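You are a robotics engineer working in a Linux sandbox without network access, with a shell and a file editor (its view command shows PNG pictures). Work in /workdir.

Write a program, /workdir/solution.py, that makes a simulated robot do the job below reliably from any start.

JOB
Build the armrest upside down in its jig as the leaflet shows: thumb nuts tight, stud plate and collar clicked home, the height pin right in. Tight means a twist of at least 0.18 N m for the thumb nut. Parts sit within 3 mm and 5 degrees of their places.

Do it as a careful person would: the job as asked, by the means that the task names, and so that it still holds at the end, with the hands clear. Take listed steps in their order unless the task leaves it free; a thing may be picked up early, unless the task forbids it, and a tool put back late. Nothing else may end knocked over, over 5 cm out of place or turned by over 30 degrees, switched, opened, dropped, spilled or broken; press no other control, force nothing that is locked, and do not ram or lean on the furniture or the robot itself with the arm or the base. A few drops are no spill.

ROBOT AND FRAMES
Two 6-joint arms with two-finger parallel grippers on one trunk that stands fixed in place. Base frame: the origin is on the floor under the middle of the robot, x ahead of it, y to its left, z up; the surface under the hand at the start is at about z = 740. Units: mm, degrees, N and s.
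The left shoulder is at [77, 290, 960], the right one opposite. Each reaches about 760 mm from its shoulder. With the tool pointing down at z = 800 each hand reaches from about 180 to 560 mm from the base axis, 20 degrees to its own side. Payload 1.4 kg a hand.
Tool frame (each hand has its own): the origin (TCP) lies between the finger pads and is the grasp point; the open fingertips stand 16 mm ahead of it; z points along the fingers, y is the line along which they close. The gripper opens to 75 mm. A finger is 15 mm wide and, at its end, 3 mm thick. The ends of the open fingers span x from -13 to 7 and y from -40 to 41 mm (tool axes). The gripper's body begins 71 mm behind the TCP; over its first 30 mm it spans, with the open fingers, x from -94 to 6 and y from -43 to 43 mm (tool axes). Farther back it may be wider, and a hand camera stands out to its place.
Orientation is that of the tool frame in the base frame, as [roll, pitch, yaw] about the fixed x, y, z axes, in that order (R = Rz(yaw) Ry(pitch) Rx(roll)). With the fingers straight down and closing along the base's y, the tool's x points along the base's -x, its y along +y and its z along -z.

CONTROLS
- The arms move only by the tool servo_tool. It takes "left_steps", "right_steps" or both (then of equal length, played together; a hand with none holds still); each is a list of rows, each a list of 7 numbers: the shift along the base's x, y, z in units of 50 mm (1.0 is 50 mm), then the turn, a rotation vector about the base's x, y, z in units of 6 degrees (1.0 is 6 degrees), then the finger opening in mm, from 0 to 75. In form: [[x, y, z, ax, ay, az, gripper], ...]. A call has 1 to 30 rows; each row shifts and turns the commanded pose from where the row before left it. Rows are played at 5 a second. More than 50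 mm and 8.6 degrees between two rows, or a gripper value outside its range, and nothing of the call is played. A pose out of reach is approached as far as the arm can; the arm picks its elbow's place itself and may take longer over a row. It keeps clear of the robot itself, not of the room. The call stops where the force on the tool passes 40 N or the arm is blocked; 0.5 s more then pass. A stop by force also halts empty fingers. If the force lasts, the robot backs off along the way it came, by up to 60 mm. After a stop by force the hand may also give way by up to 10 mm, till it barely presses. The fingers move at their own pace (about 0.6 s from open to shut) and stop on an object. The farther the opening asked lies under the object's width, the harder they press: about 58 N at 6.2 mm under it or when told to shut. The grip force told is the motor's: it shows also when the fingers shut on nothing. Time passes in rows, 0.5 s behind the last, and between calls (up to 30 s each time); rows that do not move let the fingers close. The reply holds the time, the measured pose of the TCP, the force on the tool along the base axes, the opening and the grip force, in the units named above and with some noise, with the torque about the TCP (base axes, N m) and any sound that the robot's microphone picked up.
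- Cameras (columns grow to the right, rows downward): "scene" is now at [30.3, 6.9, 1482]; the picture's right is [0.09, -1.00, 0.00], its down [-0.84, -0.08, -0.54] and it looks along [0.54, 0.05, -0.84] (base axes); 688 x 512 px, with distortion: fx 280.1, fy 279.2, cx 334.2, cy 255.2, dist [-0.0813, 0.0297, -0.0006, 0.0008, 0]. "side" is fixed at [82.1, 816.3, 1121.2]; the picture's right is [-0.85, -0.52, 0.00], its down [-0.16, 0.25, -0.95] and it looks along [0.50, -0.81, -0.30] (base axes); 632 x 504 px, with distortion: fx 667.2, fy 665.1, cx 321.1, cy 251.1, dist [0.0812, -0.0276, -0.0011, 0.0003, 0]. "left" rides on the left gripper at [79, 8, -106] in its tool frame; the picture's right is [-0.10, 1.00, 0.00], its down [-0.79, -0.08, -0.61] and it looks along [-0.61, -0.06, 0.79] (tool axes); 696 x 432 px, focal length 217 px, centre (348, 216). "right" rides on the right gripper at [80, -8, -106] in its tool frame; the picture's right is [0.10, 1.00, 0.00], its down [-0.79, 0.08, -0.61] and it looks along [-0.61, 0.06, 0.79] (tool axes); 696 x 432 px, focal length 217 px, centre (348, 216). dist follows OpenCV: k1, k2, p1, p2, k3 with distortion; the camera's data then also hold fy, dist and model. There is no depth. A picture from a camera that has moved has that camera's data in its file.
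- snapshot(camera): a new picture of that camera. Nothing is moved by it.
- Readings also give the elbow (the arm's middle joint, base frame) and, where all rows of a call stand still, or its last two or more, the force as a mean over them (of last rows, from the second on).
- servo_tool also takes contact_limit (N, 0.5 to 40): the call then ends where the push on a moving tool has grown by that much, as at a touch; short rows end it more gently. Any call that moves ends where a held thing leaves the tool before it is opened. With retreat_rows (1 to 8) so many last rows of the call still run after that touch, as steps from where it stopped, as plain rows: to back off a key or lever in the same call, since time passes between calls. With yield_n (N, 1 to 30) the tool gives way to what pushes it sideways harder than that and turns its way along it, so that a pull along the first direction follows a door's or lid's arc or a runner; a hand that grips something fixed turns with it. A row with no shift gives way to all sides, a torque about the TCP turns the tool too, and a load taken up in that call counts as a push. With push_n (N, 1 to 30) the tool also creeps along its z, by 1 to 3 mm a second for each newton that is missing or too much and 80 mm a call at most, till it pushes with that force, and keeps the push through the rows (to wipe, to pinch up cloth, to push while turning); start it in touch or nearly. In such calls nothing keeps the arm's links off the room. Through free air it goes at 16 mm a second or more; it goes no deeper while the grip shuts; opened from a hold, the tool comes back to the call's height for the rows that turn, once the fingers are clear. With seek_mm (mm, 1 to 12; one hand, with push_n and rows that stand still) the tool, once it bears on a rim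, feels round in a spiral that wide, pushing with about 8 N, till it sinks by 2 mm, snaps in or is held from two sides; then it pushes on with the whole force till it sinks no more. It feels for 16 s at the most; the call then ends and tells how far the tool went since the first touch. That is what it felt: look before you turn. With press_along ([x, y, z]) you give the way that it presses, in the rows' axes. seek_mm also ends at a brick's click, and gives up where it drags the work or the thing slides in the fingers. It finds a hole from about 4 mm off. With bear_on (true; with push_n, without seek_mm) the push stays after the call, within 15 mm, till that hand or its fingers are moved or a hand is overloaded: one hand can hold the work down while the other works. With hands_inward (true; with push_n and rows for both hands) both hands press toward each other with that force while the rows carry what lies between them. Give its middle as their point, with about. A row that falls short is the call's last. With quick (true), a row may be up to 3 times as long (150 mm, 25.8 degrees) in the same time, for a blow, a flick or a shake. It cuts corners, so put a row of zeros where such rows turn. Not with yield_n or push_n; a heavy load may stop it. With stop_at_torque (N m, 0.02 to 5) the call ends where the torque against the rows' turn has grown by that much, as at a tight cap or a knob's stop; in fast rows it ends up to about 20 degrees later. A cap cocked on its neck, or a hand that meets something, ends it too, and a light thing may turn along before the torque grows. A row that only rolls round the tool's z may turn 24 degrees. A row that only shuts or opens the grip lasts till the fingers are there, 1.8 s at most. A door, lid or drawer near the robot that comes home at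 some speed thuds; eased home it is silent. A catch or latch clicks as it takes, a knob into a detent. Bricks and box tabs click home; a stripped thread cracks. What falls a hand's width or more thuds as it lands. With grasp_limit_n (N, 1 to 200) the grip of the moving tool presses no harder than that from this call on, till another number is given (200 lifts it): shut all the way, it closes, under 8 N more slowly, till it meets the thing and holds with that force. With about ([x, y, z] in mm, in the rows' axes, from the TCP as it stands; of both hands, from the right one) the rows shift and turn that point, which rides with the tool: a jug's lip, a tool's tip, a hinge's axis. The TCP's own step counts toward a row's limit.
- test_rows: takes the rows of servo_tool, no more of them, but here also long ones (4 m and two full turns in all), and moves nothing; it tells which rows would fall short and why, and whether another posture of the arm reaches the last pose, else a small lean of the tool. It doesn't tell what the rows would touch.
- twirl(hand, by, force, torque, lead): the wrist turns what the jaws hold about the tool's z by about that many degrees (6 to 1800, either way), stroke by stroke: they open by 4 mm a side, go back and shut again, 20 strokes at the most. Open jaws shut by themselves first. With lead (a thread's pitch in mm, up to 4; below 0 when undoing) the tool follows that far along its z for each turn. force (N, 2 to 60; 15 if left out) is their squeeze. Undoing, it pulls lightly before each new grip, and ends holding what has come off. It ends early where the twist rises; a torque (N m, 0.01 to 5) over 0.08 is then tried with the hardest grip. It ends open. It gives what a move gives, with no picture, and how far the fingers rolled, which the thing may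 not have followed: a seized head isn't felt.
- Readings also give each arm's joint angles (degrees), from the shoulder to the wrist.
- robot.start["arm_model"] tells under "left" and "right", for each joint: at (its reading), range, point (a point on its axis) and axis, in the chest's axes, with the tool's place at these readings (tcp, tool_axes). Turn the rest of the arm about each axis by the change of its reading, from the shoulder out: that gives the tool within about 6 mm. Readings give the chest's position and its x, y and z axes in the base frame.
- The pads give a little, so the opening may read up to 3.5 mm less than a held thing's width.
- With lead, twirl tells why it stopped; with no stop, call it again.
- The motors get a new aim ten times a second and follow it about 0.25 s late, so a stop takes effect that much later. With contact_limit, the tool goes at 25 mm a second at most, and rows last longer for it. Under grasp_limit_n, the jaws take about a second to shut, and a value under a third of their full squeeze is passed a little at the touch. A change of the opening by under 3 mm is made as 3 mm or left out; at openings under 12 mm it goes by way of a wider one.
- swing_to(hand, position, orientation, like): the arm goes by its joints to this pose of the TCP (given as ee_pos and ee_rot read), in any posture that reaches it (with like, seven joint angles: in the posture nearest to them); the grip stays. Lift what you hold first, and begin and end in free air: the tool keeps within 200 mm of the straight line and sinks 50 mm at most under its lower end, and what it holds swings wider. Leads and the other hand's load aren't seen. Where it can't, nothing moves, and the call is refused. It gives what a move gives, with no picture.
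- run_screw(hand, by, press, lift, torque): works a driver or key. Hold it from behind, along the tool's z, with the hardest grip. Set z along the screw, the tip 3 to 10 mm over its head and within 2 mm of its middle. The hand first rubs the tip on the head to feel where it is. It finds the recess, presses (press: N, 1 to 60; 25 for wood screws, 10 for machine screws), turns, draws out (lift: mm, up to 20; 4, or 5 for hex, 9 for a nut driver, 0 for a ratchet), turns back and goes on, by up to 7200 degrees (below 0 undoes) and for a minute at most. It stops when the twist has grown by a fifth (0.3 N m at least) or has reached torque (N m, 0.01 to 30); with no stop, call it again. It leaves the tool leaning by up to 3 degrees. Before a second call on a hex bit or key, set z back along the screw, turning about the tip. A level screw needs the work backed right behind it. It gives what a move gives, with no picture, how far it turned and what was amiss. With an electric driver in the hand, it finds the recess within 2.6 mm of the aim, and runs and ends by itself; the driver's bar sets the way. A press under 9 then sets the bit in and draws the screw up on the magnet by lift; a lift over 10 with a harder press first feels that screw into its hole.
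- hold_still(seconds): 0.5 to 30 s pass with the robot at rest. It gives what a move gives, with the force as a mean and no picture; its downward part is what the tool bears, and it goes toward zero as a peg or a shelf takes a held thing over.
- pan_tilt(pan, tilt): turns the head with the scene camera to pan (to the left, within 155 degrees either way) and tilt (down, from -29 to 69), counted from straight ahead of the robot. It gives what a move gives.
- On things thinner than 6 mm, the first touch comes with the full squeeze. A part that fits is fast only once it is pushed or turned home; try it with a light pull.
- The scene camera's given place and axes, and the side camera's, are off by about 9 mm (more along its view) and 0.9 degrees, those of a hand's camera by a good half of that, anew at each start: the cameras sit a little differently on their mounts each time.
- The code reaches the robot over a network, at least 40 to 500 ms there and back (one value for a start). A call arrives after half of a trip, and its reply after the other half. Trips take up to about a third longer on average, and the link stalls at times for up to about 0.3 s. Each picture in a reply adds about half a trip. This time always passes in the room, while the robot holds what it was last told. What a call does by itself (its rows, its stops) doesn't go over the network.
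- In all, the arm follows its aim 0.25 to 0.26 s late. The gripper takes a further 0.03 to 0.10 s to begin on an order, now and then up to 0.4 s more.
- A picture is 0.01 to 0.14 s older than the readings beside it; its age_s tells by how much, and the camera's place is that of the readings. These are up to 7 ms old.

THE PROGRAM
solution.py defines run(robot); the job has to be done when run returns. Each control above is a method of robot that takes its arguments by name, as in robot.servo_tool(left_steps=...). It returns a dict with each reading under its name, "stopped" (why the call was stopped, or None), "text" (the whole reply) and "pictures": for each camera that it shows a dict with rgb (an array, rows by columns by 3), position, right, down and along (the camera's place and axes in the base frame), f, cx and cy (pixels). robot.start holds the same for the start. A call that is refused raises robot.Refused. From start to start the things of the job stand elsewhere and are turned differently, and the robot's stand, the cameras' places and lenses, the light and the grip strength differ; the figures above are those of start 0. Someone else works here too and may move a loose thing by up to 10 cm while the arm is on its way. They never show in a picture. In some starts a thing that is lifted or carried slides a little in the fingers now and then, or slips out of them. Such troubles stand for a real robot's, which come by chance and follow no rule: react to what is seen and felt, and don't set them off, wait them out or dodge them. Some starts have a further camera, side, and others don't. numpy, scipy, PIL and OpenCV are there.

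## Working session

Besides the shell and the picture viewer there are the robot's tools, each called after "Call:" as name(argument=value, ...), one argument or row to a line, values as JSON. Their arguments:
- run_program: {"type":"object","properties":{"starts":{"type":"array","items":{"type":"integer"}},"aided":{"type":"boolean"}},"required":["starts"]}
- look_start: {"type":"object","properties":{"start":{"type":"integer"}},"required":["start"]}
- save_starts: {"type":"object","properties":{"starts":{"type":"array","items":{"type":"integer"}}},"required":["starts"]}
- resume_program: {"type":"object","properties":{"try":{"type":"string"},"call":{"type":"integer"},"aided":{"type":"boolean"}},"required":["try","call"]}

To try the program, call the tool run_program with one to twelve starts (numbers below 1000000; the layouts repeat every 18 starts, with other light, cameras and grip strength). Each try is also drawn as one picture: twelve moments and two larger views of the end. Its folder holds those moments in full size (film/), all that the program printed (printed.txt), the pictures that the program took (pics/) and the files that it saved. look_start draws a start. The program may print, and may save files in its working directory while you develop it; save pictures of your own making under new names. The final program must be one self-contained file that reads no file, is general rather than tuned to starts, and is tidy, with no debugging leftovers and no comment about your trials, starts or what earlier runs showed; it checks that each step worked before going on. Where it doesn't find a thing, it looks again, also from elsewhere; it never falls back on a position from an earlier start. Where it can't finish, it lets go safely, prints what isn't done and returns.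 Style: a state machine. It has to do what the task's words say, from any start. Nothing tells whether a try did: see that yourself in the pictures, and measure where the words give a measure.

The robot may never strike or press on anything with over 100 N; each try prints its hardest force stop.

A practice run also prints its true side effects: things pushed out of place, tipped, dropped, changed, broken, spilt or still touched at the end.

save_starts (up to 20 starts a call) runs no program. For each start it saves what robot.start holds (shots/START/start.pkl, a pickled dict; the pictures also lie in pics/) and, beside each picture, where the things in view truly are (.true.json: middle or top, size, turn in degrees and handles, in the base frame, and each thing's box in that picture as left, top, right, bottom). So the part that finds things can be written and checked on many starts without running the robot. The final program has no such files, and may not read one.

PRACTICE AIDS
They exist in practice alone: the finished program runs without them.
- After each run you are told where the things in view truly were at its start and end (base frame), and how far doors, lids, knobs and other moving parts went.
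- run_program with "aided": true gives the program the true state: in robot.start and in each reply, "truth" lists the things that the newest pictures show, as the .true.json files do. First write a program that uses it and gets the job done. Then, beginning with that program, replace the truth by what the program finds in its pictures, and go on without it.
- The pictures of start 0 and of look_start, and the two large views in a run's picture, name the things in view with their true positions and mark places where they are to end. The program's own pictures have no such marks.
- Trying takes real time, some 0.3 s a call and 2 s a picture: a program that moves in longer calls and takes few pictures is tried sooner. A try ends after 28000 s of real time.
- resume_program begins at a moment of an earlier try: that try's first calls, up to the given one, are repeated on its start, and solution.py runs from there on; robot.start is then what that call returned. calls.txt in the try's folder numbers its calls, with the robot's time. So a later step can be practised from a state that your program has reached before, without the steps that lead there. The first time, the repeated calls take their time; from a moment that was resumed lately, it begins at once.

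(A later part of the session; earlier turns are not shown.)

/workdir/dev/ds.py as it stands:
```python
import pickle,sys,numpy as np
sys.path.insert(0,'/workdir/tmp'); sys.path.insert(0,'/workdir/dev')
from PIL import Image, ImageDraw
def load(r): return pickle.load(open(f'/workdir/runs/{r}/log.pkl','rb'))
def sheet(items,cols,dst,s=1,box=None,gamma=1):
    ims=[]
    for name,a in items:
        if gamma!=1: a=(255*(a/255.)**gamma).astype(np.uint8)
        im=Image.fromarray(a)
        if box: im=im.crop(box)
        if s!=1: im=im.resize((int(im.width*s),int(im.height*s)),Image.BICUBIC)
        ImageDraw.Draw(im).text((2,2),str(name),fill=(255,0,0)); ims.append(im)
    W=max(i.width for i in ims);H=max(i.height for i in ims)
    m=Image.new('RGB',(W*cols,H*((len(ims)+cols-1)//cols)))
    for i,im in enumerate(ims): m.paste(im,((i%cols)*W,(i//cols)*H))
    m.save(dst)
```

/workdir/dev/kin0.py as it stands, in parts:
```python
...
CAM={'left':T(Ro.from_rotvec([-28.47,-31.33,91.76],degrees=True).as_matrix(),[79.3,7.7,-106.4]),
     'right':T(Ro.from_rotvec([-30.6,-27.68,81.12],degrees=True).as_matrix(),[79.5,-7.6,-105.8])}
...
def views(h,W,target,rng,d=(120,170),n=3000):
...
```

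View /workdir/tmp/a.png

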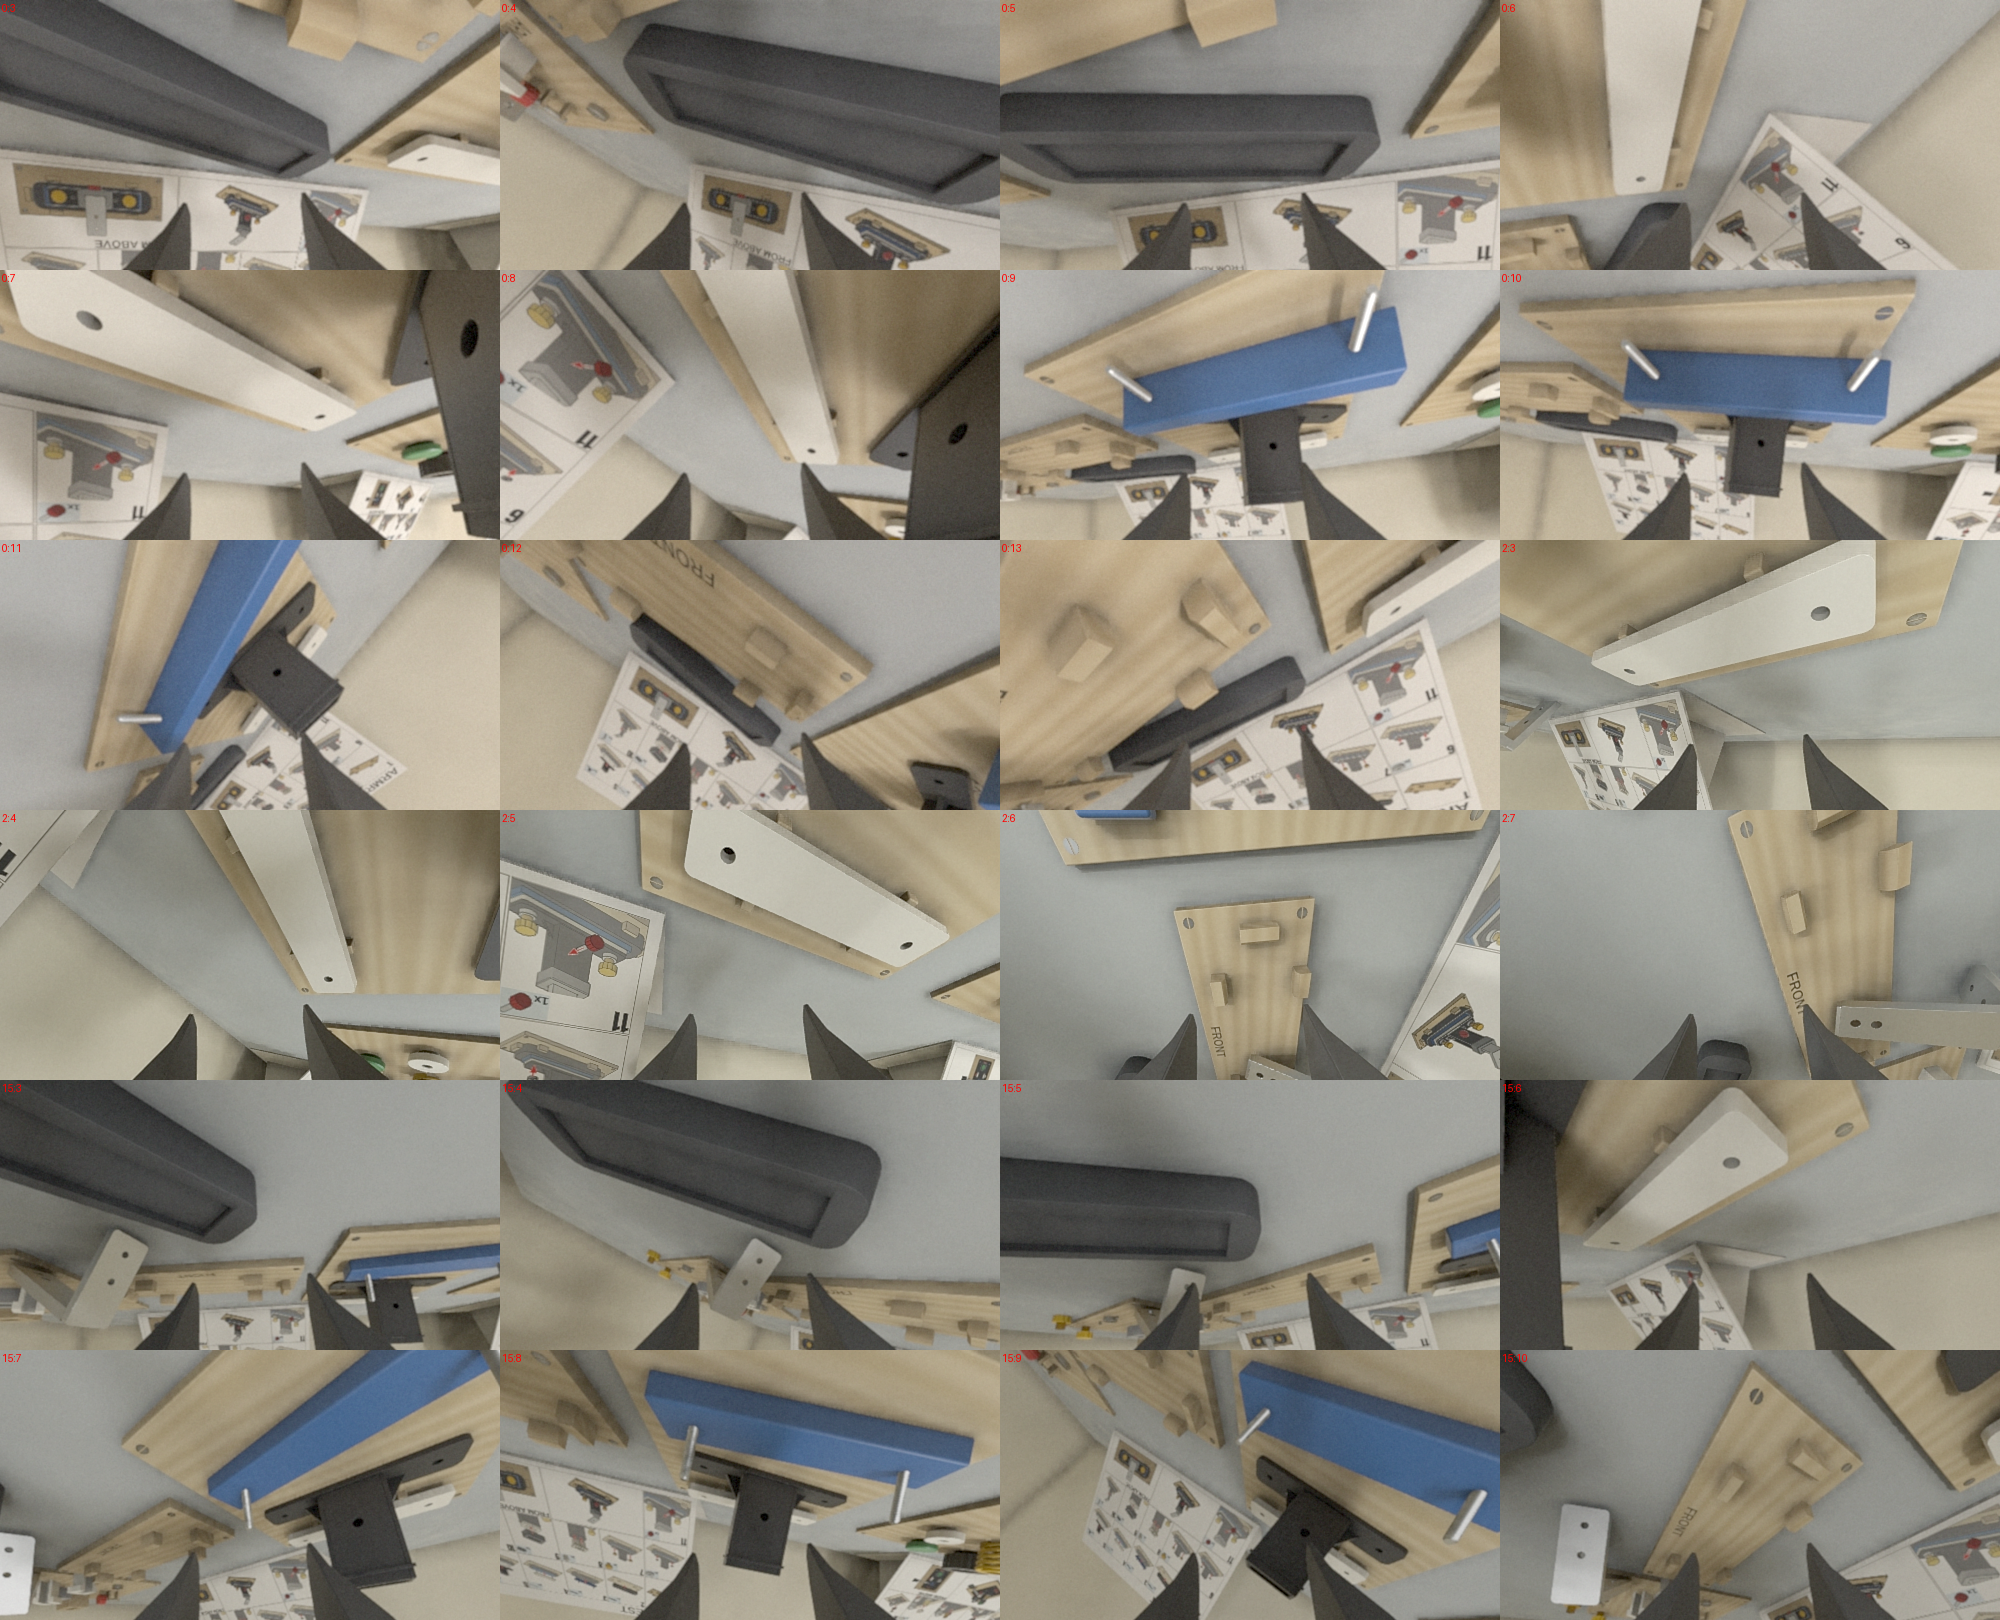

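```bash
mkdir -p /workdir/src; cd /workdir; cat > src/10_geometry.py <<'E'
# ---------------------------------------------------------------- rigid motions

X, Y, Z = np.eye(3)


def rot(axis, degrees):
    """Rotation matrix (or a stack of them) about a unit axis."""
    angle = np.radians(np.asarray(degrees, float))[..., None, None]
    cross = np.cross(np.eye(3), axis)
    return np.eye(3) + np.sin(angle) * cross + (1 - np.cos(angle)) * (cross @ cross)


def frame(turn=np.eye(3), place=(0, 0, 0)):
    """Homogeneous pose (or a stack of them)."""
    turn, place = np.asarray(turn, float), np.asarray(place, float)
    pose = np.zeros(np.broadcast_shapes(turn.shape[:-2], place.shape[:-1]) + (4, 4))
    pose[..., :3, :3], pose[..., :3, 3], pose[..., 3, 3] = turn, place, 1
    return pose


def shift(x=0.0, y=0.0, z=0.0):
    return frame(place=(x, y, z))


def inv(pose):
    turn = np.swapaxes(pose[..., :3, :3], -1, -2)
    return frame(turn, -(turn @ pose[..., :3, 3:])[..., 0])


def carry(pose, points):
    """Points (n, 3) taken through a pose or a stack of poses."""
    return np.asarray(points, float) @ np.swapaxes(pose[..., :3, :3], -1, -2) + pose[..., None, :3, 3]


def unit(vector):
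    vector = np.asarray(vector, float)
    return vector / np.maximum(np.linalg.norm(vector, axis=-1, keepdims=True), 1e-12)


def from_twist(twist):
    """Pose of a small motion [x, y, z in mm, rotation vector in degrees]."""
    twist = np.asarray(twist, float)
    return frame(Rotation.from_rotvec(twist[..., 3:], degrees=True).as_matrix(), twist[..., :3])


def to_twist(pose):
    turn = Rotation.from_matrix(pose[..., :3, :3]).as_rotvec(degrees=True)
    return np.concatenate([pose[..., :3, 3], turn], -1)


def apart(a, b):
    """Distance and angle between two poses."""
    twist = to_twist(inv(a) @ b)
    return np.linalg.norm(twist[..., :3], axis=-1), np.linalg.norm(twist[..., 3:], axis=-1)


def angle_between(a, b):
    return np.degrees(np.arccos(np.clip(np.sum(unit(a) * unit(b), -1), -1, 1)))


def turn_onto(a, b):
    """The shortest rotation that takes direction a to direction b."""
    axis = np.cross(a, b)
    if np.linalg.norm(axis) < 1e-9:
        axis = np.cross(a, X if abs(a[0]) < 0.9 else Y)
    return rot(unit(axis), angle_between(a, b))


def turned_about(point, turn):
    return frame(turn, point - turn @ point)


# ---------------------------------------------------------------- shapes

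class Solid:
    """A convex piece: the hull of some points."""

    def __init__(self, points, material=None):
        self.points = np.asarray(points, float)
        self.material = material
        planes = ConvexHull(self.points).equations
        self.planes = planes[np.unique(planes.round(4) + 0.0, axis=0, return_index=True)[1]]
        self.centre = (self.points.min(0) + self.points.max(0)) / 2
        self.radius = np.linalg.norm(self.points - self.centre, axis=1).max()

    def moved(self, pose):
        return Solid(carry(pose, self.points), self.material)

    def height(self, points):
        """How far points lie outside (a lower bound; below 0 inside)."""
        return (points @ self.planes[:, :3].T + self.planes[:, 3]).max(-1)

    def edges(self):
        """Corner numbers and the two face normals of each edge."""
        on = np.abs(self.points @ self.planes[:, :3].T + self.planes[:, 3]) < 1e-3
        shared = np.triu(on.T.astype(int) @ on, 1)
        for a, b in zip(*np.nonzero(shared >= 2)):
            corners = np.flatnonzero(on[:, a] & on[:, b])
            yield corners[0], corners[-1], self.planes[a, :3], self.planes[b, :3]


def box(xs, ys, zs, material=None):
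    return Solid([(x, y, z) for x in xs for y in ys for z in zs], material)


def loft(*layers, material=None):
    """Hull of outlines at several heights: (outline, z), ..."""
    return Solid(np.vstack([np.c_[outline, np.full(len(outline), z)] for outline, z in layers]), material)


def prism(outline, low, high, material=None):
    return loft((outline, low), (outline, high), material=material)


def circle(radius, x=0.0, y=0.0, sides=24):
    angles = np.arange(sides) * 2 * np.pi / sides
    return np.c_[x + radius * np.cos(angles), y + radius * np.sin(angles)]


def rounded(length, width, radius, steps=5):
    """Outline of a rectangle with round corners."""
    arc = np.radians(np.linspace(0, 90, steps + 1))
    quarter = np.c_[length / 2 - radius + radius * np.cos(arc), width / 2 - radius + radius * np.sin(arc)]
    return np.vstack([quarter * sign for sign in ((1, 1), (-1, 1), (-1, -1), (1, -1))])


def sleeve(outer, inner, low, high, material=None):
    """Four walls round a rectangular opening; outer and inner are (length, width)."""
    (a, b), (c, d) = np.divide(outer, 2), np.divide(inner, 2)
    return ([box((-a, a), (s * d, s * b), (low, high), material) for s in (1, -1)]
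            + [box((s * c, s * a), (-d, d), (low, high), material) for s in (1, -1)])


def rim(centre, normal, radius):
    """The mouth of a bore, or a screw head: a circle drawn on a face."""
    return carry(frame(turn_onto(Z, np.asarray(normal, float)), centre),
                 np.c_[circle(radius, sides=12), np.zeros(12)]), np.asarray(normal, float)


CREASE, CORNER, CURVED, DRAWN = range(4)


class Shape:
    """A union of convex solids, with sample points along the edges that a camera can see."""

    def __init__(self, solids, rims=(), step=2.0):
        self.solids = solids
        self.corners = np.vstack([s.points for s in solids] + [loop for loop, _ in rims])
        self.centre = (self.corners.min(0) + self.corners.max(0)) / 2
        self.radius = np.linalg.norm(self.corners - self.centre, axis=1).max()
        self.centres = np.array([s.centre for s in solids])
        self.radii = np.array([s.radius for s in solids])
        most = max(len(s.planes) for s in solids)
        self.planes = np.array([np.resize(s.planes, (most, 4)) for s in solids], np.float32)
        rows, first = [], 0
        for solid in solids:
            rows += [(first + i, first + j, a, b, CURVED if a @ b > 0.9 else CREASE) for i, j, a, b in solid.edges()]
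            first += len(solid.points)
        for loop, normal in rims:
            rows += [(first + i, first + (i + 1) % len(loop), normal, normal, DRAWN) for i in range(len(loop))]
            first += len(loop)
        self._sample_edges(*map(np.array, zip(*rows)), step)

    def _sample_edges(self, start, end, side_a, side_b, kind, step):
        along = self.corners[end] - self.corners[start]
        length = np.linalg.norm(along, axis=1)
        count = np.maximum(1, np.round(length / step)).astype(int)
        edge = np.repeat(np.arange(len(count)), count)
        share = (np.arange(len(edge)) - np.repeat(np.cumsum(count) - count, count) + 0.5) / count[edge]
        points = self.corners[start][edge] + share[:, None] * along[edge]
        a, b, kind = side_a[edge], side_b[edge], kind[edge]
        cosine = np.sum(a * b, 1, keepdims=True)
        over_a = self.height(points + 0.03 * a - 0.15 * unit(b - cosine * a)) < 0
        over_b = self.height(points + 0.03 * b - 0.15 * unit(a - cosine * b)) < 0
        beyond = self.height(points + 0.1 * unit(a + b)) < 0
        hollow = (over_a ^ over_b) & beyond & (kind == CREASE)
        keep = hollow | ~(over_a | over_b | beyond)
        a, b = np.where((hollow & over_a)[:, None], -a, a), np.where((hollow & over_b)[:, None], -b, b)
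        self.kind = np.where(hollow, CORNER, kind)[keep]
        self.points, self.side_a, self.side_b = points[keep], a[keep], b[keep]
        self.tangent, self.length = unit(along)[edge][keep], (length / count)[edge][keep]
        self.ends, self.share = np.c_[start, end][edge][keep], share[keep]

    def height(self, points):
        """How far points lie outside the shape (a lower bound; below 0 inside)."""
        return np.min([s.height(points) for s in self.solids], 0)

    def facing(self, eye):
        """Numbers of the edge samples that an eye would see if nothing were in the way."""
        sight = unit(eye - self.points)
        a, b = np.sum(sight * self.side_a, 1), np.sum(sight * self.side_b, 1)
        shown = np.choose(self.kind, [(a > 0) | (b > 0), (a > 0) & (b > 0), a * b < 0, a > 0.25])
        return np.flatnonzero(shown)

    def hides(self, points, eye, grow=-0.2):
        """Which points the shape hides from the eye; all in the shape's own frame."""
        hidden = np.zeros(len(points), bool)
        ray = eye - points
        span = np.linalg.norm(ray, axis=1)
        way = ray / span[:, None]
        to_centre = self.centres - eye
        reach = np.clip(-way @ to_centre.T, 0, span[:, None])
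        miss = np.sum(to_centre ** 2, 1) + reach * (reach + 2 * way @ to_centre.T)
        point, solid = np.nonzero(miss < (self.radii + max(grow, 0)) ** 2)
        if len(point):
            planes = self.planes[solid]
            height = np.einsum("npk,nk->np", planes[..., :3], points[point].astype(np.float32)) + planes[..., 3] - grow
            slope = np.einsum("npk,nk->np", planes[..., :3], ray[point].astype(np.float32))
            cut = -height / np.where(np.abs(slope) < 1e-6, 1e-6, slope)
            enter = np.where(slope <= -1e-6, cut, 0).max(1)
            leave = np.where(slope > -1e-6, cut, 1).min(1)
            hidden[point[np.maximum(enter, 0) < np.minimum(leave, 1)]] = True
        return hidden
E
cat > src/00_head.py <<'E'
import os

os.environ.setdefault("OPENBLAS_NUM_THREADS", "1")

import cv2
import numpy as np
from scipy.spatial import ConvexHull
from scipy.spatial.transform import Rotation

cv2.setNumThreads(1)
E
cat > src/30_vision.py <<'E'
# ---------------------------------------------------------------- pictures

def spread(mm, degrees):
    """Covariance of a pose from its standard deviations."""
    return np.diag(np.r_[np.broadcast_to(mm, 3), np.broadcast_to(degrees, 3)].astype(float) ** 2)


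class Node:
    """An uncertain pose; its covariance is in its own axes."""

    def __init__(self, pose, cov=None):
        self.pose = pose
        self.cov = cov


def chain_pose(chain):
    pose = np.eye(4)
    for node in chain:
        pose = pose @ node.pose
    return pose


class Body:
    """A shape at the end of a chain of nodes."""

    def __init__(self, shape, chain, trust=1.0, blur=0.0):
        self.shape, self.chain = shape, chain
        self.trust = trust  # weight of its edges in a fit; 0 for something that is only in the way
        self.blur = blur  # mm by which it is taken larger when it hides other things

    @property
    def pose(self):
        return chain_pose(self.chain)


class View:
    """A picture, the chain of nodes to its camera, and the bodies that stood in it."""

    def __init__(self, picture, chain, bodies=()):
        self.chain, self.bodies = chain, list(bodies)
        self.focal = np.array([picture["f"], picture.get("fy", picture["f"])], float)
        self.middle = np.array([picture["cx"], picture["cy"]], float) - 0.5
        self.rgb = np.asarray(picture["rgb"])[..., :3]
        self.size = np.array(self.rgb.shape[1::-1])
        if "dist" in picture:
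            lens = np.array([[self.focal[0], 0, self.middle[0]], [0, self.focal[1], self.middle[1]], [0, 0, 1]])
            maps = cv2.initUndistortRectifyMap(lens, np.array(picture["dist"], float), None, lens,
                                               tuple(self.size), cv2.CV_32FC1)
            self.rgb = cv2.remap(self.rgb, *maps, cv2.INTER_CUBIC, borderMode=cv2.BORDER_REPLICATE)
        self.smooth = cv2.GaussianBlur(self.rgb.astype(np.float32), (0, 0), 0.6)

    @property
    def pose(self):
        return chain_pose(self.chain)

    def pixels(self, seen):
        """Pixels of points given in the camera's axes."""
        return seen[..., :2] / np.maximum(seen[..., 2:], 1.0) * self.focal + self.middle

    def project(self, points):
        return self.pixels(carry(inv(self.pose), points))

    def inside(self, pixels, margin=3):
        return np.all((pixels > margin) & (pixels < self.size - 1 - margin), -1)

    def on_plane(self, pixels, height):
        """Where the rays through pixels meet a level plane."""
        pose = self.pose
        rays = np.c_[(np.atleast_2d(pixels) - self.middle) / self.focal, np.ones(len(np.atleast_2d(pixels)))]
        rays = rays @ pose[:3, :3].T
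        return pose[:3, 3] + rays * ((height - pose[2, 3]) / np.minimum(rays[:, 2], -1e-3))[:, None]

    def hidden(self, points, skip=None):
        """Which points (world frame) the bodies hide."""
        eye = self.pose[:3, 3]
        hidden = np.zeros(len(points), bool)
        for body in self.bodies:
            if body is not skip and not hidden.all():
                back = inv(body.pose)
                todo = np.flatnonzero(~hidden)
                hidden[todo] = body.shape.hides(carry(back, points[todo]), carry(back, [eye])[0], body.blur - 0.2)
        return hidden

    def outline(self, body, spacing=3.0):
        """Numbers and weights of the body's edge samples that show in this picture."""
        shape, local = body.shape, inv(self.pose) @ body.pose
        eye = inv(local)[:3, 3]
        index = shape.facing(eye)
        seen = carry(local, shape.points[index])
        pixels = self.pixels(seen)
        tip = self.pixels(seen + shape.tangent[index] @ local[:3, :3].T * shape.length[index, None])
        drawn = np.linalg.norm(tip - pixels, axis=1) * ((seen[:, 2] > 20) & self.inside(pixels))
        total = np.floor(np.cumsum(np.minimum(drawn, spacing)) / spacing)
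        keep = np.diff(total, prepend=0) > 0
        index, weight = index[keep], np.maximum(drawn[keep], spacing)
        keep = ~shape.hides(shape.points[index], eye)
        index, weight = index[keep], weight[keep]
        keep = ~self.hidden(carry(body.pose, shape.points[index]), skip=body)
        return index[keep], np.minimum(weight[keep], 6.0)

    def contrast(self, pixels, normals, reach):
        """Strength of the edges met along each normal, at whole pixels from -reach to reach."""
        steps = np.arange(-reach - 0.5, reach + 1)
        line = pixels[:, None] + steps[:, None] * normals[:, None]
        across = np.c_[-normals[:, 1], normals[:, 0]][:, None]
        colour = sum(cv2.remap(self.smooth, (line + k * across).astype(np.float32), None, cv2.INTER_LINEAR,
                               borderMode=cv2.BORDER_REPLICATE) for k in (-1.3, 0, 1.3)) / 3
        change = np.diff(colour, axis=1)
        grey = change.mean(2, keepdims=True)
        slope = np.sqrt(grey[..., 0] ** 2 + 2.0 * np.mean((change - grey) ** 2, 2))
        level = colour.mean(2)
        level = np.minimum.reduce([np.roll(level, k, 1) for k in (-2, -1, 0, 1)])[:, :-1]
        return slope, 1.0 + 0.02 * level


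class Match:
    """The edges found near one body's outline in one picture."""

    def __init__(self, view, body, reach, spacing=3.0):
        self.view, self.body, self.reach = view, body, reach
        self.index, self.weight = view.outline(body, spacing)
        if not len(self.index):
            return
        local = inv(view.pose) @ body.pose
        seen = carry(local, body.shape.points[self.index])
        self.pixels = view.pixels(seen)
        along = unit(view.pixels(seen + 0.1 * body.shape.tangent[self.index] @ local[:3, :3].T) - self.pixels)
        self.normals = np.c_[along[:, 1], -along[:, 0]]
        slope, noise = view.contrast(self.pixels, self.normals, reach + 1)
        before, here, after = slope[:, :-2], slope[:, 1:-1], slope[:, 2:]
        peak = (here >= before) & (here > after)
        self.place = np.arange(-reach, reach + 1) + peak * 0.5 * (before - after) / np.minimum(before - 2 * here + after, -1e-6)
        ratio = (here / noise[:, 1:-1]) ** 2
        self.strength = peak * ratio / (ratio + 2.0) * np.minimum(1, 0.5 + here / (cv2.dilate(here, np.ones((1, 7))) + 1e-6)) ** 2

    def linear(self):
        """Offsets of the outline along the normals since matching, and their derivatives by node."""
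        view, body = self.view, self.body
        back = inv(view.pose)
        seen = carry(back @ body.pose, body.shape.points[self.index])
        offset = np.sum((view.pixels(seen) - self.pixels) * self.normals, 1)
        scaled = self.normals * view.focal / seen[:, 2:]
        self.push = np.c_[scaled, -np.sum(scaled * seen[:, :2], 1) / seen[:, 2]]
        slopes = {}
        for chain, other, sign in ((body.chain, view.chain, 1), (view.chain, body.chain, -1)):
            pose = back
            for node in chain:
                pose = pose @ node.pose
                if node not in other:
                    moment = np.radians(np.cross(seen - pose[:3, 3], self.push))
                    slopes[node] = sign * np.c_[self.push @ pose[:3, :3], moment @ pose[:3, :3]]
        return offset, slopes

    def nearest(self, offset, width):
        """For each sample the miss to the likeliest edge, and how much that edge counts."""
        miss = self.place - offset[:, None]
        vote = self.strength * np.exp(-0.5 * (miss / width) ** 2)
        best = vote.argmax(1)[:, None]
        return np.take_along_axis(miss, best, 1)[:, 0], np.take_along_axis(vote, best, 1)[:, 0]

    def field(self, width):
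        """The best vote at every whole offset, less what any offset would get."""
        grid = np.arange(-self.reach, self.reach + 1)
        vote = self.strength.copy()
        for k in range(1, int(2.5 * width) + 1):
            faded = self.strength * np.exp(-0.5 * (k / width) ** 2)
            vote[:, k:] = np.maximum(vote[:, k:], faded[:, :-k])
            vote[:, :-k] = np.maximum(vote[:, :-k], faded[:, k:])
        return (vote - vote.mean(1, keepdims=True)) * (np.abs(grid) < self.reach)


class Fit:
    """Adjusts some nodes until the outlines of the bodies lie on the edges in the pictures."""

    PIXEL_NOISE = 0.5
    COHERENCE = 25.0  # pixels of outline that count as one independent measurement

    def __init__(self, views, nodes):
        self.views, self.nodes = views, list(nodes)
        self.prior = [node.pose.copy() for node in self.nodes]
        self.prior_cov = np.zeros((6 * len(self.nodes),) * 2)
        for k, node in enumerate(self.nodes):
            self.prior_cov[6 * k:6 * k + 6, 6 * k:6 * k + 6] = node.cov
        self.prior_info = np.linalg.inv(self.prior_cov)
        self.cov = self.prior_cov

    def matches(self, reach, spacing=3.0):
        free = set(self.nodes)
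        found = [Match(view, body, reach, spacing) for view in self.views for body in view.bodies
                 if body.trust and free & (set(view.chain) ^ set(body.chain))]
        return [match for match in found if len(match.index)]

    def jacobian(self, match):
        offset, slopes = match.linear()
        return offset, np.hstack([slopes.get(node, np.zeros((len(offset), 6))) for node in self.nodes])

    def strain(self):
        return np.concatenate([to_twist(inv(prior) @ node.pose) for prior, node in zip(self.prior, self.nodes)])

    def apply(self, step):
        for node, twist in zip(self.nodes, step.reshape(-1, 6)):
            node.pose = node.pose @ from_twist(twist)

    def capture(self, reach, tries=1500):
        """Random search within the priors, for outlines that may be many pixels off."""
        matches = self.matches(reach, spacing=8.0)
        if not matches:
            return
        slopes = np.vstack([self.jacobian(match)[1] for match in matches]).astype(np.float32)
        weight = np.concatenate([match.weight * match.body.trust for match in matches]).astype(np.float32)
        first = np.arange(len(weight)) * (2 * reach + 1) + reach
        dice, strain = np.random.default_rng(0), self.strain()
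        root = np.linalg.cholesky(self.prior_cov)
        cloud = dice.standard_normal((tries, len(root))) @ root.T * dice.uniform(0.3, 1.3, (tries, 1))
        for width in np.geomspace(max(reach / 7, 1.5), 1.2, 6):
            field = np.vstack([match.field(width) for match in matches]).astype(np.float32).ravel()
            offsets = np.clip(np.rint(cloud.astype(np.float32) @ slopes.T), -reach, reach).astype(np.int32)
            total = cloud + strain
            score = field[first + offsets] @ weight - 4 * np.sum(total @ self.prior_info * total, 1)
            best = cloud[np.argsort(-score)[:tries // 30]]
            pick = dice.integers(len(best), size=(3, tries // 2))
            cloud = np.vstack([best, best[pick[0] // 3] + dice.uniform(0.1, 0.7, (tries // 2, 1)) * (best[pick[1]] - best[pick[2]])])
        self.apply(best[0])

    def settle(self, rounds=((5, (2.5, 1.8, 1.3)), (3, (1.2, 0.9, 0.8)))):
        """Gauss-Newton steps; each round looks for the edges anew within its reach."""
        for reach, widths in rounds:
            matches = self.matches(reach)
            for width in widths:
                info = self.prior_info.copy()
                pull = -self.prior_info @ self.strain()
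                for match in matches:
                    offset, slopes = self.jacobian(match)
                    miss, vote = match.nearest(offset, width)
                    weight = vote * match.weight * match.body.trust / (self.COHERENCE * self.PIXEL_NOISE ** 2)
                    info += slopes.T @ (weight[:, None] * slopes)
                    pull += slopes.T @ (weight * miss)
                self.cov = np.linalg.inv(info)
                self.apply(self.cov @ pull)
        return self

    def cov_of(self, node):
        k = 6 * self.nodes.index(node)
        return self.cov[k:k + 6, k:k + 6]


def support(views, body):
    """Pixels of the body's outline that show in the views, and the share of them that lies on edges."""
    shown = found = 0.0
    for view in views:
        match = Match(view, body, 3)
        if len(match.index):
            shown += match.weight.sum()
            found += match.weight @ match.nearest(np.zeros(len(match.index)), 0.8)[1]
    return shown, found / max(shown, 1.0)
E
cat > dev/lib.py <<'E'
import glob,sys,pickle
sys.path.insert(0,'/workdir/dev')
_src=''
for _f in sorted(glob.glob('/workdir/src/*.py')):
    exec(compile(open(_f).read(),_f,'exec'))
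from ds import load,sheet
np.set_printoptions(precision=2,suppress=True,linewidth=170)
def pic_pose(p):
    R=np.c_[p['right'],p['down'],p['along']]; u,_,v=np.linalg.svd(R)
    return frame(u@v,p['position'])
def overlay(view,box=None,s=2,gamma=.8,bodies=None,raw=False):
    if box is None: box=(0,0,*view.size)
    box=[int(b) for b in box]
    pad=200; im=cv2.copyMakeBorder(view.rgb,pad,pad,pad,pad,cv2.BORDER_CONSTANT)
    im=im[max(box[1]+pad,0):box[3]+pad,max(box[0]+pad,0):box[2]+pad]
    im=(255*(im/255.)**gamma).astype(np.uint8)
    im=cv2.resize(im,None,fx=s,fy=s,interpolation=cv2.INTER_CUBIC)
    if raw: return im
    for b in (view.bodies if bodies is None else bodies):
        m=Match(view,b,3,spacing=max(1.5,5/s))
        if not len(m.index): continue
        miss,vote=m.nearest(np.zeros(len(m.index)),.8)
        for p,v in zip(m.pixels,vote):
            c=(0,255,0) if v>.4 else (255,0,255)
            q=((p-box[:2]+.5)*s-.5)
            cv2.circle(im,(int(round(q[0])),int(round(q[1]))),1 if s>=3 else 0,c,-1)
    return im
def around(view,p,r):
    c=view.project([p])[0]; return (c[0]-r,c[1]-r,c[0]+r,c[1]+r)
E
python3 - <<'E'
import sys; sys.path.insert(0,'dev')
from lib import *
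L=load('006_start2'); L15=load('006_start15'); L0=load('006_start0')
V=lambda l:View(l['pic'],[Node(pic_pose(l['pic']))])
sheet([('a',overlay(V(L[7]),(330,0,550,160),4,raw=True)),('b',overlay(V(L0[13]),(130,40,380,200),4,raw=True)),
 ('c',overlay(V(L[6]),(250,70,450,230),4,raw=True)),('d',overlay(V(L15[8]),(250,80,480,240),4,gamma=.45,raw=True))],2,'tmp/a.png')
E
```

```text
(no output)
```

View /workdir/tmp/a.png

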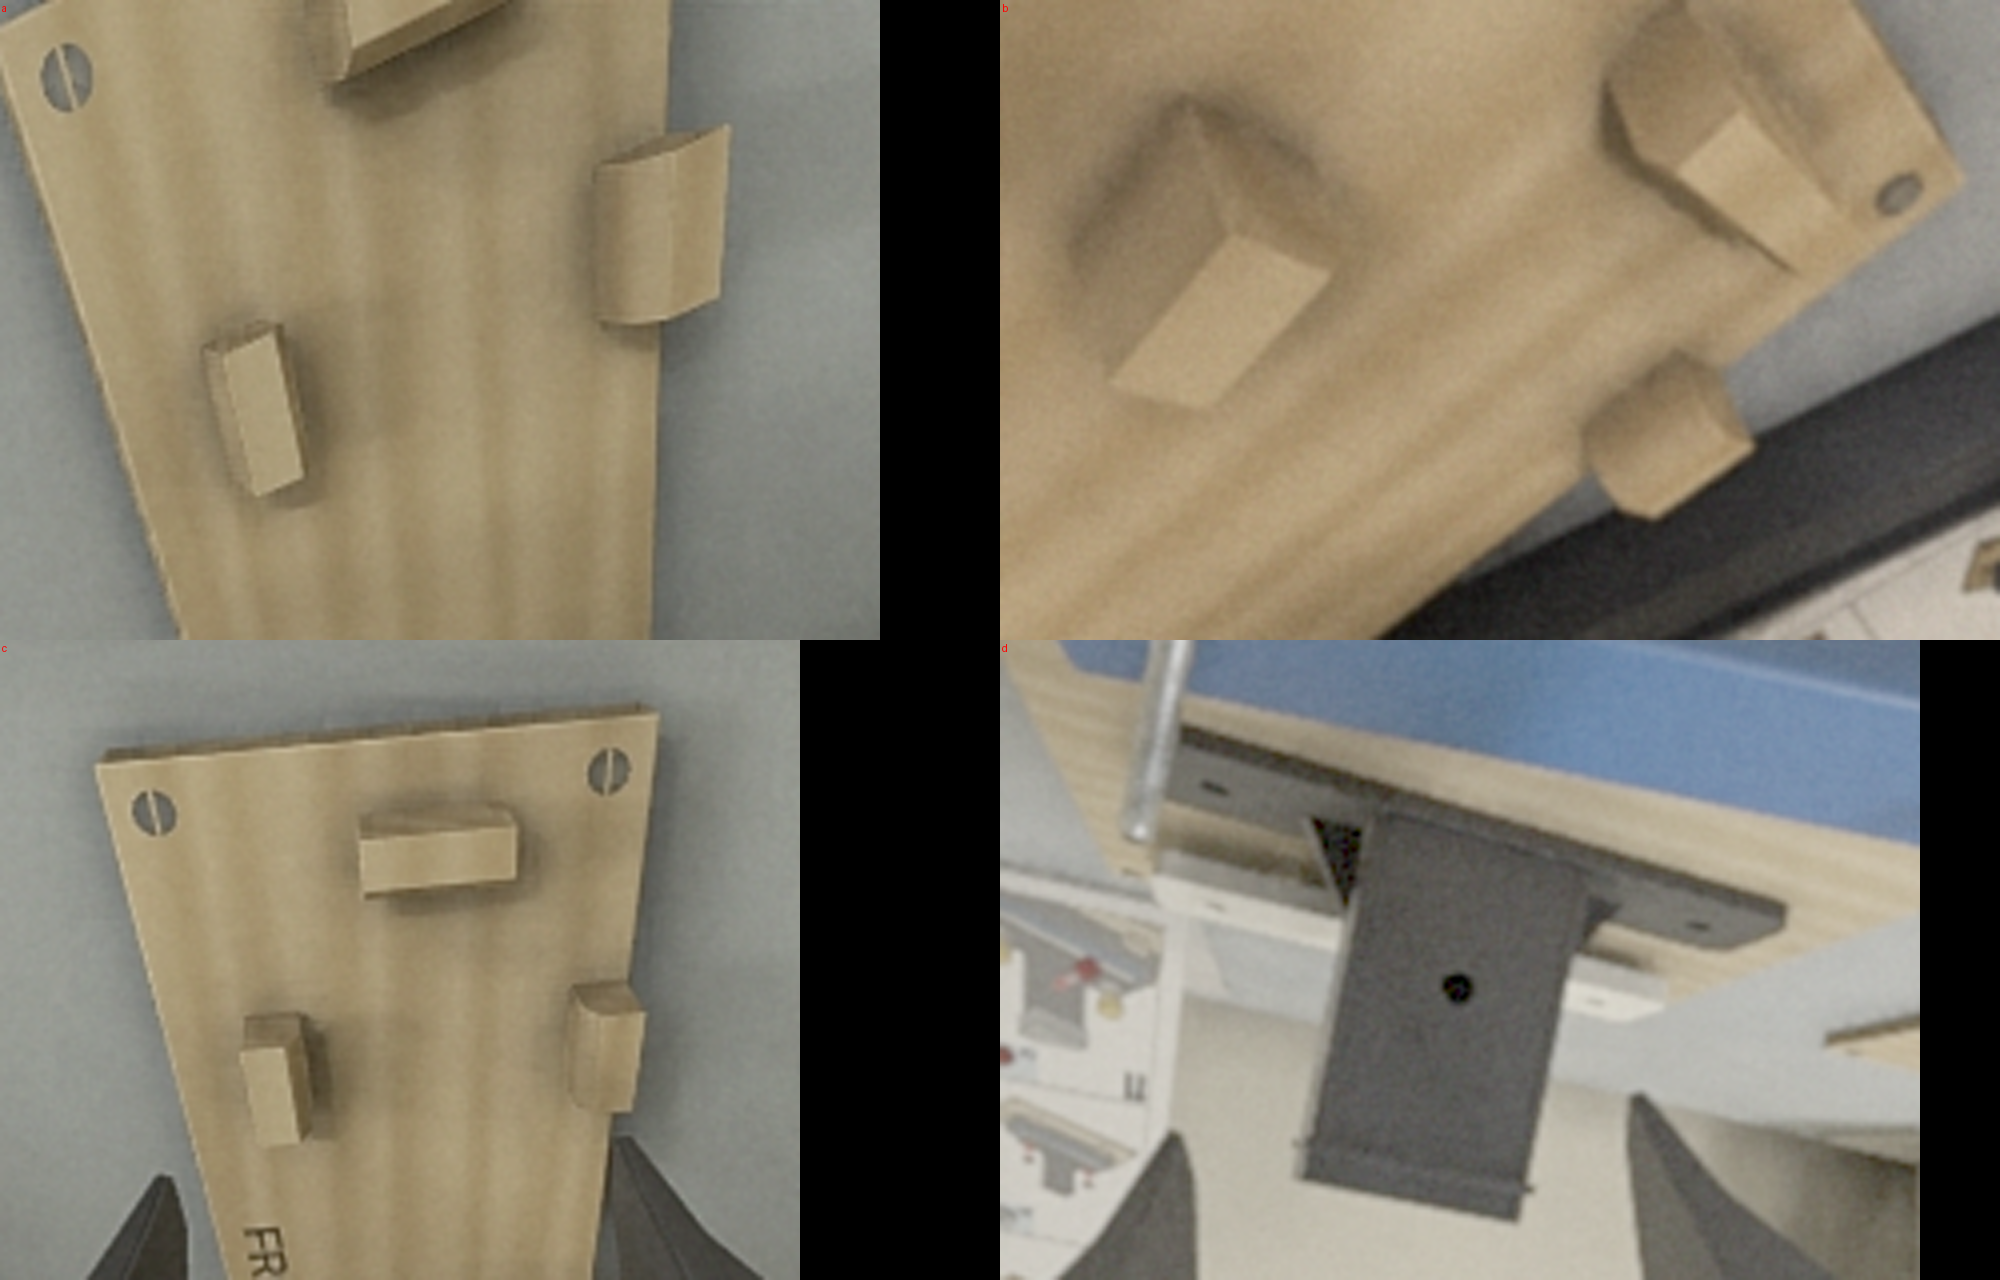

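```bash
cd /workdir; cat > dev/pmodels.py <<'E'
from lib import *
PAR=dict(jx=0.,jy=0.,jw=52.,jl=135.,th=8.,si=9.,sr=4.,
 lx0=-117.,lx1=153.,ly0=165.,ly1=385.,rx0=-117.,rx1=153.,ry0=-405.,ry1=-165.,
 bi=29.8,bei=110.8,bt=10.,bw=12.,by=73.,bh=24.,bc=16.,bch=3.,bew=12.,
 kx0=30.,kx1=66.,ky0=-388.,ky1=-322.,kz=44.,ksl=40.,ksw=12.,
 pegx=-87.,pegy=-375.,pegd=60.,pegr=2.5,pegh=16.,
 # parts
 padr=18.,recl=179.,recw=39.,recd=8.,
 plt=16.,plr=2.,stx=65.,stz=48.,str=3.,
 gsr=5.,gsh=3.7,
 cbt=6.,cbr=6.,ctl=56.,ctw=30.,cil=48.,ciw=22.,chz=44.,chr=4.5,cgl=44.,cgh=26.,cgw=2.,cbh=3.7,
 spr=11.,sph=3.7,
 nkr=12.6,nkz=12.,nbr=6.5,nhr=3.,
 lfh=6.,lbl=23.5,lbw=21.,lsl=19.5,lsw=11.,
 csl=40.,csw=12.,cr=3.,
 btt=10.,bft=10.,bang=14.,bh1=12.,bh2=32.,bhr=4.5,bf1=45.,bf2=75.,bfr=3.5,bfl=90.,btl=115.,
 phl=14.,phr=11.8,psr=4.,
)
import json,os
if os.path.exists('/workdir/dev/par.json'): PAR.update(json.load(open('/workdir/dev/par.json')))
class NS:
    def __init__(s,d): s.__dict__.update(d)
def board(x0,x1,y0,y1,p):
    return [box((x0,x1),(y0,y1),(0,p.th))],[rim((x,y,p.th+.2),Z,p.sr) for x in (x0+p.si,x1-p.si) for y in (y0+p.si,y1-p.si)]
def m_bench(p):
    S,R=[],[]
    for a in ((-p.jw,p.jw,-p.jl,p.jl),(p.lx0,p.lx1,p.ly0,p.ly1),(p.rx0,p.rx1,p.ry0,p.ry1)):
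        s,r=board(*a,p); S+=s;R+=r
    def blk(i,w): return np.array([(u,v,z) for v in (-w,w) for u,z in ((i,p.th),(i,p.bc),(i+p.bch,p.bh),(i+p.bt,p.bh),(i+p.bt,p.th))])
    for sx in (1,-1):
        for sy in (1,-1): S.append(Solid(blk(p.bi,p.bw)*[sx,1,1]+[0,sy*p.by,0]))
        S.append(Solid(blk(p.bei,p.bew)[:,[1,0,2]]*[1,sx,1]))
    c=shift((p.kx0+p.kx1)/2,(p.ky0+p.ky1)/2,0)
    S+=[s.moved(c) for s in sleeve((p.kx1-p.kx0,p.ky1-p.ky0),(p.ksw,p.ksl),p.th,p.kz)]
    S+=[prism(circle(p.pegr,p.pegx,p.pegy+k*p.pegd,16),p.th,p.pegh) for k in range(4)]
    return S,R
def m_pad(p):
    o=rounded(220,58,p.padr); a,b=p.recl/2,p.recw/2
    S=[prism(o,0,26-p.recd)]
    S+=[box((-a,a),(s*b,s*29),(26-p.recd,26)) for s in (1,-1)]
    end=np.vstack([o[o[:,0]>0],[(a,29),(a,-29)]])
    S+=[prism(end*s,26-p.recd,26) for s in (1,-1)]
    return S,[]
def m_plate(p):
    return [prism(rounded(178,38,p.plr,1),0,p.plt)]+[loft((circle(p.str,s*p.stx,0,16),p.plt),(circle(p.str,s*p.stx,0,16),p.stz-1),(circle(p.str-1,s*p.stx,0,16),p.stz)) for s in (1,-1)],[]
def m_strip(p):
    return [prism(rounded(170,36,p.gsr),0,8)],[rim((s*p.stx,0,z),Z*k,p.gsh) for s in (1,-1) for z,k in ((0,-1),(8,1))]
def m_column(p):
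    S=[prism(rounded(170,36,p.cbr),0,p.cbt)]+sleeve((p.ctl,p.ctw),(p.cil,p.ciw),p.cbt,96)
    S+=[Solid([(s*x,y,z) for y in (-p.cgw,p.cgw) for x,z in ((p.ctl/2,p.cbt),(p.cgl,p.cbt),(p.ctl/2,p.cgh))]) for s in (1,-1)]
    return S,[rim((s*p.stx,0,p.cbt),Z,p.cbh) for s in (1,-1)]+[rim((0,s*p.ctw/2,p.chz),Y*s,p.chr) for s in (1,-1)]
def m_spacer(p): return [prism(circle(p.spr),0,8)],[rim((0,0,z),Z*k,p.sph) for z,k in ((0,-1),(8,1))]
def m_nut(p): return [prism(circle(p.nbr),0,p.nkz),prism(circle(p.nkr),p.nkz,24)],[rim((0,0,0),-Z,p.nhr)]
def m_liner(p):
    S=[]
    for l,w,z0,z1 in ((p.lbl,p.lbw/2,0,40-p.lfh),(28,15,40-p.lfh,40)):
        S+=[box((p.lsl,l),(-w,w),(z0,z1))]+[box((0,p.lsl),(s*p.lsw/2,s*w),(z0,z1)) for s in (1,-1)]
    return S,[]
def m_collar(p): return sleeve((64,38),(p.csl,p.csw),0,22),[]
def m_bracket(p):
    F=frame(rot(X,p.bang),(0,-p.btt/2,p.btl))
    S=[box((-19,19),(-p.btt/2,p.btt/2),(0,p.btl)),box((-19,19),(0,p.bfl),(-p.bft,0)).moved(F)]
    R=[rim((0,s*p.btt/2,z),Y*s,p.bhr) for s in (1,-1) for z in (p.bh1,p.bh2)]
    R+=[rim(carry(F,[(0,y,z)])[0],F[:3,2]*k,p.bfr) for y in (p.bf1,p.bf2) for z,k in ((0,1),(-p.bft,-1))]
    return S,R
def m_pin(p): return [prism(circle(p.phr),48-p.phl,48),loft((circle(p.psr-1.5,sides=16),0),(circle(p.psr,sides=16),2),(circle(p.psr,sides=16),48-p.phl))],[]
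MK={'bench':m_bench,'arm pad':m_pad,'stud plate':m_plate,'glide strip':m_strip,'arm column':m_column,'spacer':m_spacer,'thumb nut':m_nut,'slide liner':m_liner,'column collar':m_collar,'seat bracket':m_bracket,'height pin':m_pin}
def make(name,par=None): return Shape(*MK[name](NS(par or PAR)))
def corners(name,par):
    S,R=MK[name](NS(par)); return np.vstack([s.points for s in S]+[l for l,_ in R])
def rough_hand(gap):
    S=[box((-94,8),(-52,52),(-101,-71)),prism(circle(32,-44),-200,-101)]
    for s in (1,-1): S.append(Solid([(x,s*(gap/2+y),z) for x,y,z in [(-6,0,16),(2,0,16),(-6,3,16),(2,3,16),(7,0,-71),(7,17,-71),(-94,0,-71),(-94,10,-71),(-25,25,-71)]]))
    return Shape(S,step=20)
E
cat > dev/mfit.py <<'E'
from pmodels import *
import kin0
class Run:
    def __init__(s,name,shapes):
        s.name=name; s.L=load(name); tr=s.L[1]['truth'] if len(s.L[1]['truth'])>=13 else s.L[2]['truth']
        g=[t for t in tr if t['name']=='glide strip'][0]
        R=rot(Z,g['yaw']+91); s.bench=Node(frame(R,np.array(g['centre'])*[1,1,0]+R@[-108,-275,740]),spread((3,3,.01),(.01,.01,.3)))
        s.bodies={'bench':Body(shapes['bench'],[s.bench])}; s.kind={'bench':'bench'}; s.truth={}
        for t in tr:
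            if t['name'] in MK:
                k=t['name']+('2' if t['name'] in s.bodies else ''); sh=shapes[t['name']]
                Rr=rot(Z,t['yaw'])@rot(X,t['tilt'])
                n=Node(frame(Rr,np.array(t['centre'])-Rr@sh.centre),spread(.7,.7))
                s.bodies[k]=Body(sh,[n],trust=1.0 if t['tilt']==0 else 0.,blur=0 if t['tilt']==0 else 3); s.kind[k]=t['name']; s.truth[k]=t
        s.views=[]
        for i,l in enumerate(s.L):
            if l['tag']=='grip': continue
            if l['cam']=='scene': v=View(l['pic'],[Node(pic_pose(l['pic']),spread(9,1))],s.bodies.values())
            else:
                h=l['cam']; tool=Node(kin0.pose(l['read'],h),spread(6,3))
                v=View(l['pic'],[tool,Node(kin0.CAM[h])],list(s.bodies.values())+[Body(HAND,[tool],0,3)])
            v.i=i; v.cam=l['cam']; v.log=l; v.ok=True; s.views.append(v)
HAND=rough_hand(75)
def total(v):
    a=[support([v],b) for b in v.bodies if b.trust]; n=sum(x[0] for x in a)
    return n,sum(x[0]*x[1] for x in a)/max(n,1)
E
python3 - <<'E'
import sys,time; sys.path.insert(0,'dev')
from mfit import *
t=time.time(); shapes={k:make(k) for k in MK}; print(time.time()-t,{k:len(s.points) for k,s in shapes.items()})
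r=Run('006_start2',shapes); out=[]
for v in r.views:
    t=time.time(); f=Fit([v],[v.chain[0]]); f.capture(36 if v.cam!='scene' else 14); f.capture(10); f.settle()
    print(v.i,v.cam,v.log['tag'],to_twist(inv(f.prior[0])@v.chain[0].pose),np.array(total(v)),round(time.time()-t,2))
sheet([(v.i,overlay(v,(100,0,600,330),1.3)) for v in r.views[3::4]],3,'tmp/a.png')
E
```

```text
0.05842900276184082 {'bench': 4432, 'arm pad': 1296, 'stud plate': 1128, 'glide strip': 556, 'arm column': 1326, 'spacer': 168, 'thumb nut': 444, 'slide liner': 383, 'column collar': 392, 'seat bracket': 588, 'height pin': 584}
0 scene home [-0.18 -2.66 15.66 -0.31  0.12  0.17] [4911.      0.61] 0.17
1 left home [ 6.02 -0.94 -4.19 -1.31  0.48  1.11] [2346.31    0.57] 0.09
2 right home [ 4.56  4.38  6.46 -0.23  0.22  0.81] [4863.      0.61] 0.17
3 left glide strip [ 8.38 -1.38  0.17 -0.85  0.94  0.65] [2964.8     0.57] 0.1
4 left glide strip [ 6.67  3.29 -1.47 -0.04  0.3   1.02] [1950.31    0.71] 0.07
5 left glide strip [ 7.84  0.7  -1.53 -0.8   0.69  1.12] [1525.7    0.7] 0.05
6 left jig [ 7.65  1.94  2.53 -0.06  0.74  1.05] [2444.15    0.58] 0.11
7 left jig [ 9.26  1.26 -0.43 -0.63  1.12  1.01] [2218.72    0.56] 0.11
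8 right arm pad [10.54  2.59  5.51  0.02  0.69  0.11] [3997.      0.53] 0.13
9 right arm pad [11.59 -3.05  0.9   0.54  0.4  -0.25] [5320.34    0.54] 0.17
10 right arm pad [ 8.    0.31  6.03  0.31  0.47 -0.4 ] [5302.45    0.57] 0.17
11 right spacer [5.92 2.9  3.52 0.23 0.43 1.04] [5832.11    0.43] 0.16
12 right spacer [6.06 4.62 4.02 0.12 0.03 1.04] [4444.52    0.43] 0.14
13 right slide liner [ 5.17  3.55  7.43 -0.31  1.28  0.1 ] [3936.47    0.37] 0.11
14 right slide liner [ 7.94  4.97  5.31 -0.26  0.53  0.86] [4142.64    0.52] 0.14
15 right slide liner [ 8.71  4.71  5.47 -0.4   0.27  0.93] [4224.12    0.54] 0.14
16 right spacer [6.06 4.55 6.43 0.06 0.71 0.79] [4775.21    0.39] 0.14
17 right spacer [6.65 2.33 7.07 0.11 0.01 0.01] [3834.74    0.35] 0.11
18 right slide liner [5.3  1.68 4.08 1.41 2.62 0.32] [1315.33    0.53] 0.06
19 right slide liner [3.52 2.71 5.65 1.85 2.08 2.34] [1293.31    0.61] 0.06
20 right slide liner [ 7.23  3.24 10.74 -1.84  2.91  0.6 ] [2456.78    0.47] 0.07
21 right height pin [ 7.66  2.45  9.21 -1.01  2.21  0.49] [1511.93    0.5 ] 0.06
22 right height pin [4.19 2.09 7.63 0.69 3.19 0.47] [2063.25    0.39] 0.07
23 right height pin [6.97 1.43 6.92 0.21 2.41 1.05] [1585.46    0.54] 0.05
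24 right thumb nut [ 6.08  5.6   6.4  -0.22  0.5   1.  ] [5477.88    0.52] 0.19
25 right thumb nut [7.42 6.48 2.72 0.08 0.48 0.87] [4270.28    0.47] 0.16
26 right thumb nut [5.77 2.23 0.46 0.69 0.64 0.76] [2640.71    0.34] 0.09
27 right thumb nut [ 4.59  7.23  6.32 -0.66  0.35  0.91] [5192.07    0.47] 0.17
28 right column collar [5.83 3.78 5.4  0.1  0.41 1.21] [4452.56    0.47] 0.14
29 right column collar [5.95 3.98 4.51 0.19 0.18 1.18] [6026.67    0.48] 0.18
30 right column collar [3.86 3.7  5.52 0.13 0.41 0.96] [4115.8     0.44] 0.12
31 right jig [ 9.38  4.68  5.71 -0.09  0.65  0.27] [4176.7     0.45] 0.12
32 right jig [ 6.67  3.23  6.04  0.22 -0.26 -0.01] [4533.5    0.4] 0.12
33 right jig [9.1  2.4  6.   0.58 0.93 0.4 ] [4112.46    0.47] 0.12
34 right jig [ 9.76  7.1   9.77 -0.66  0.86  0.47] [3513.62    0.59] 0.11
```

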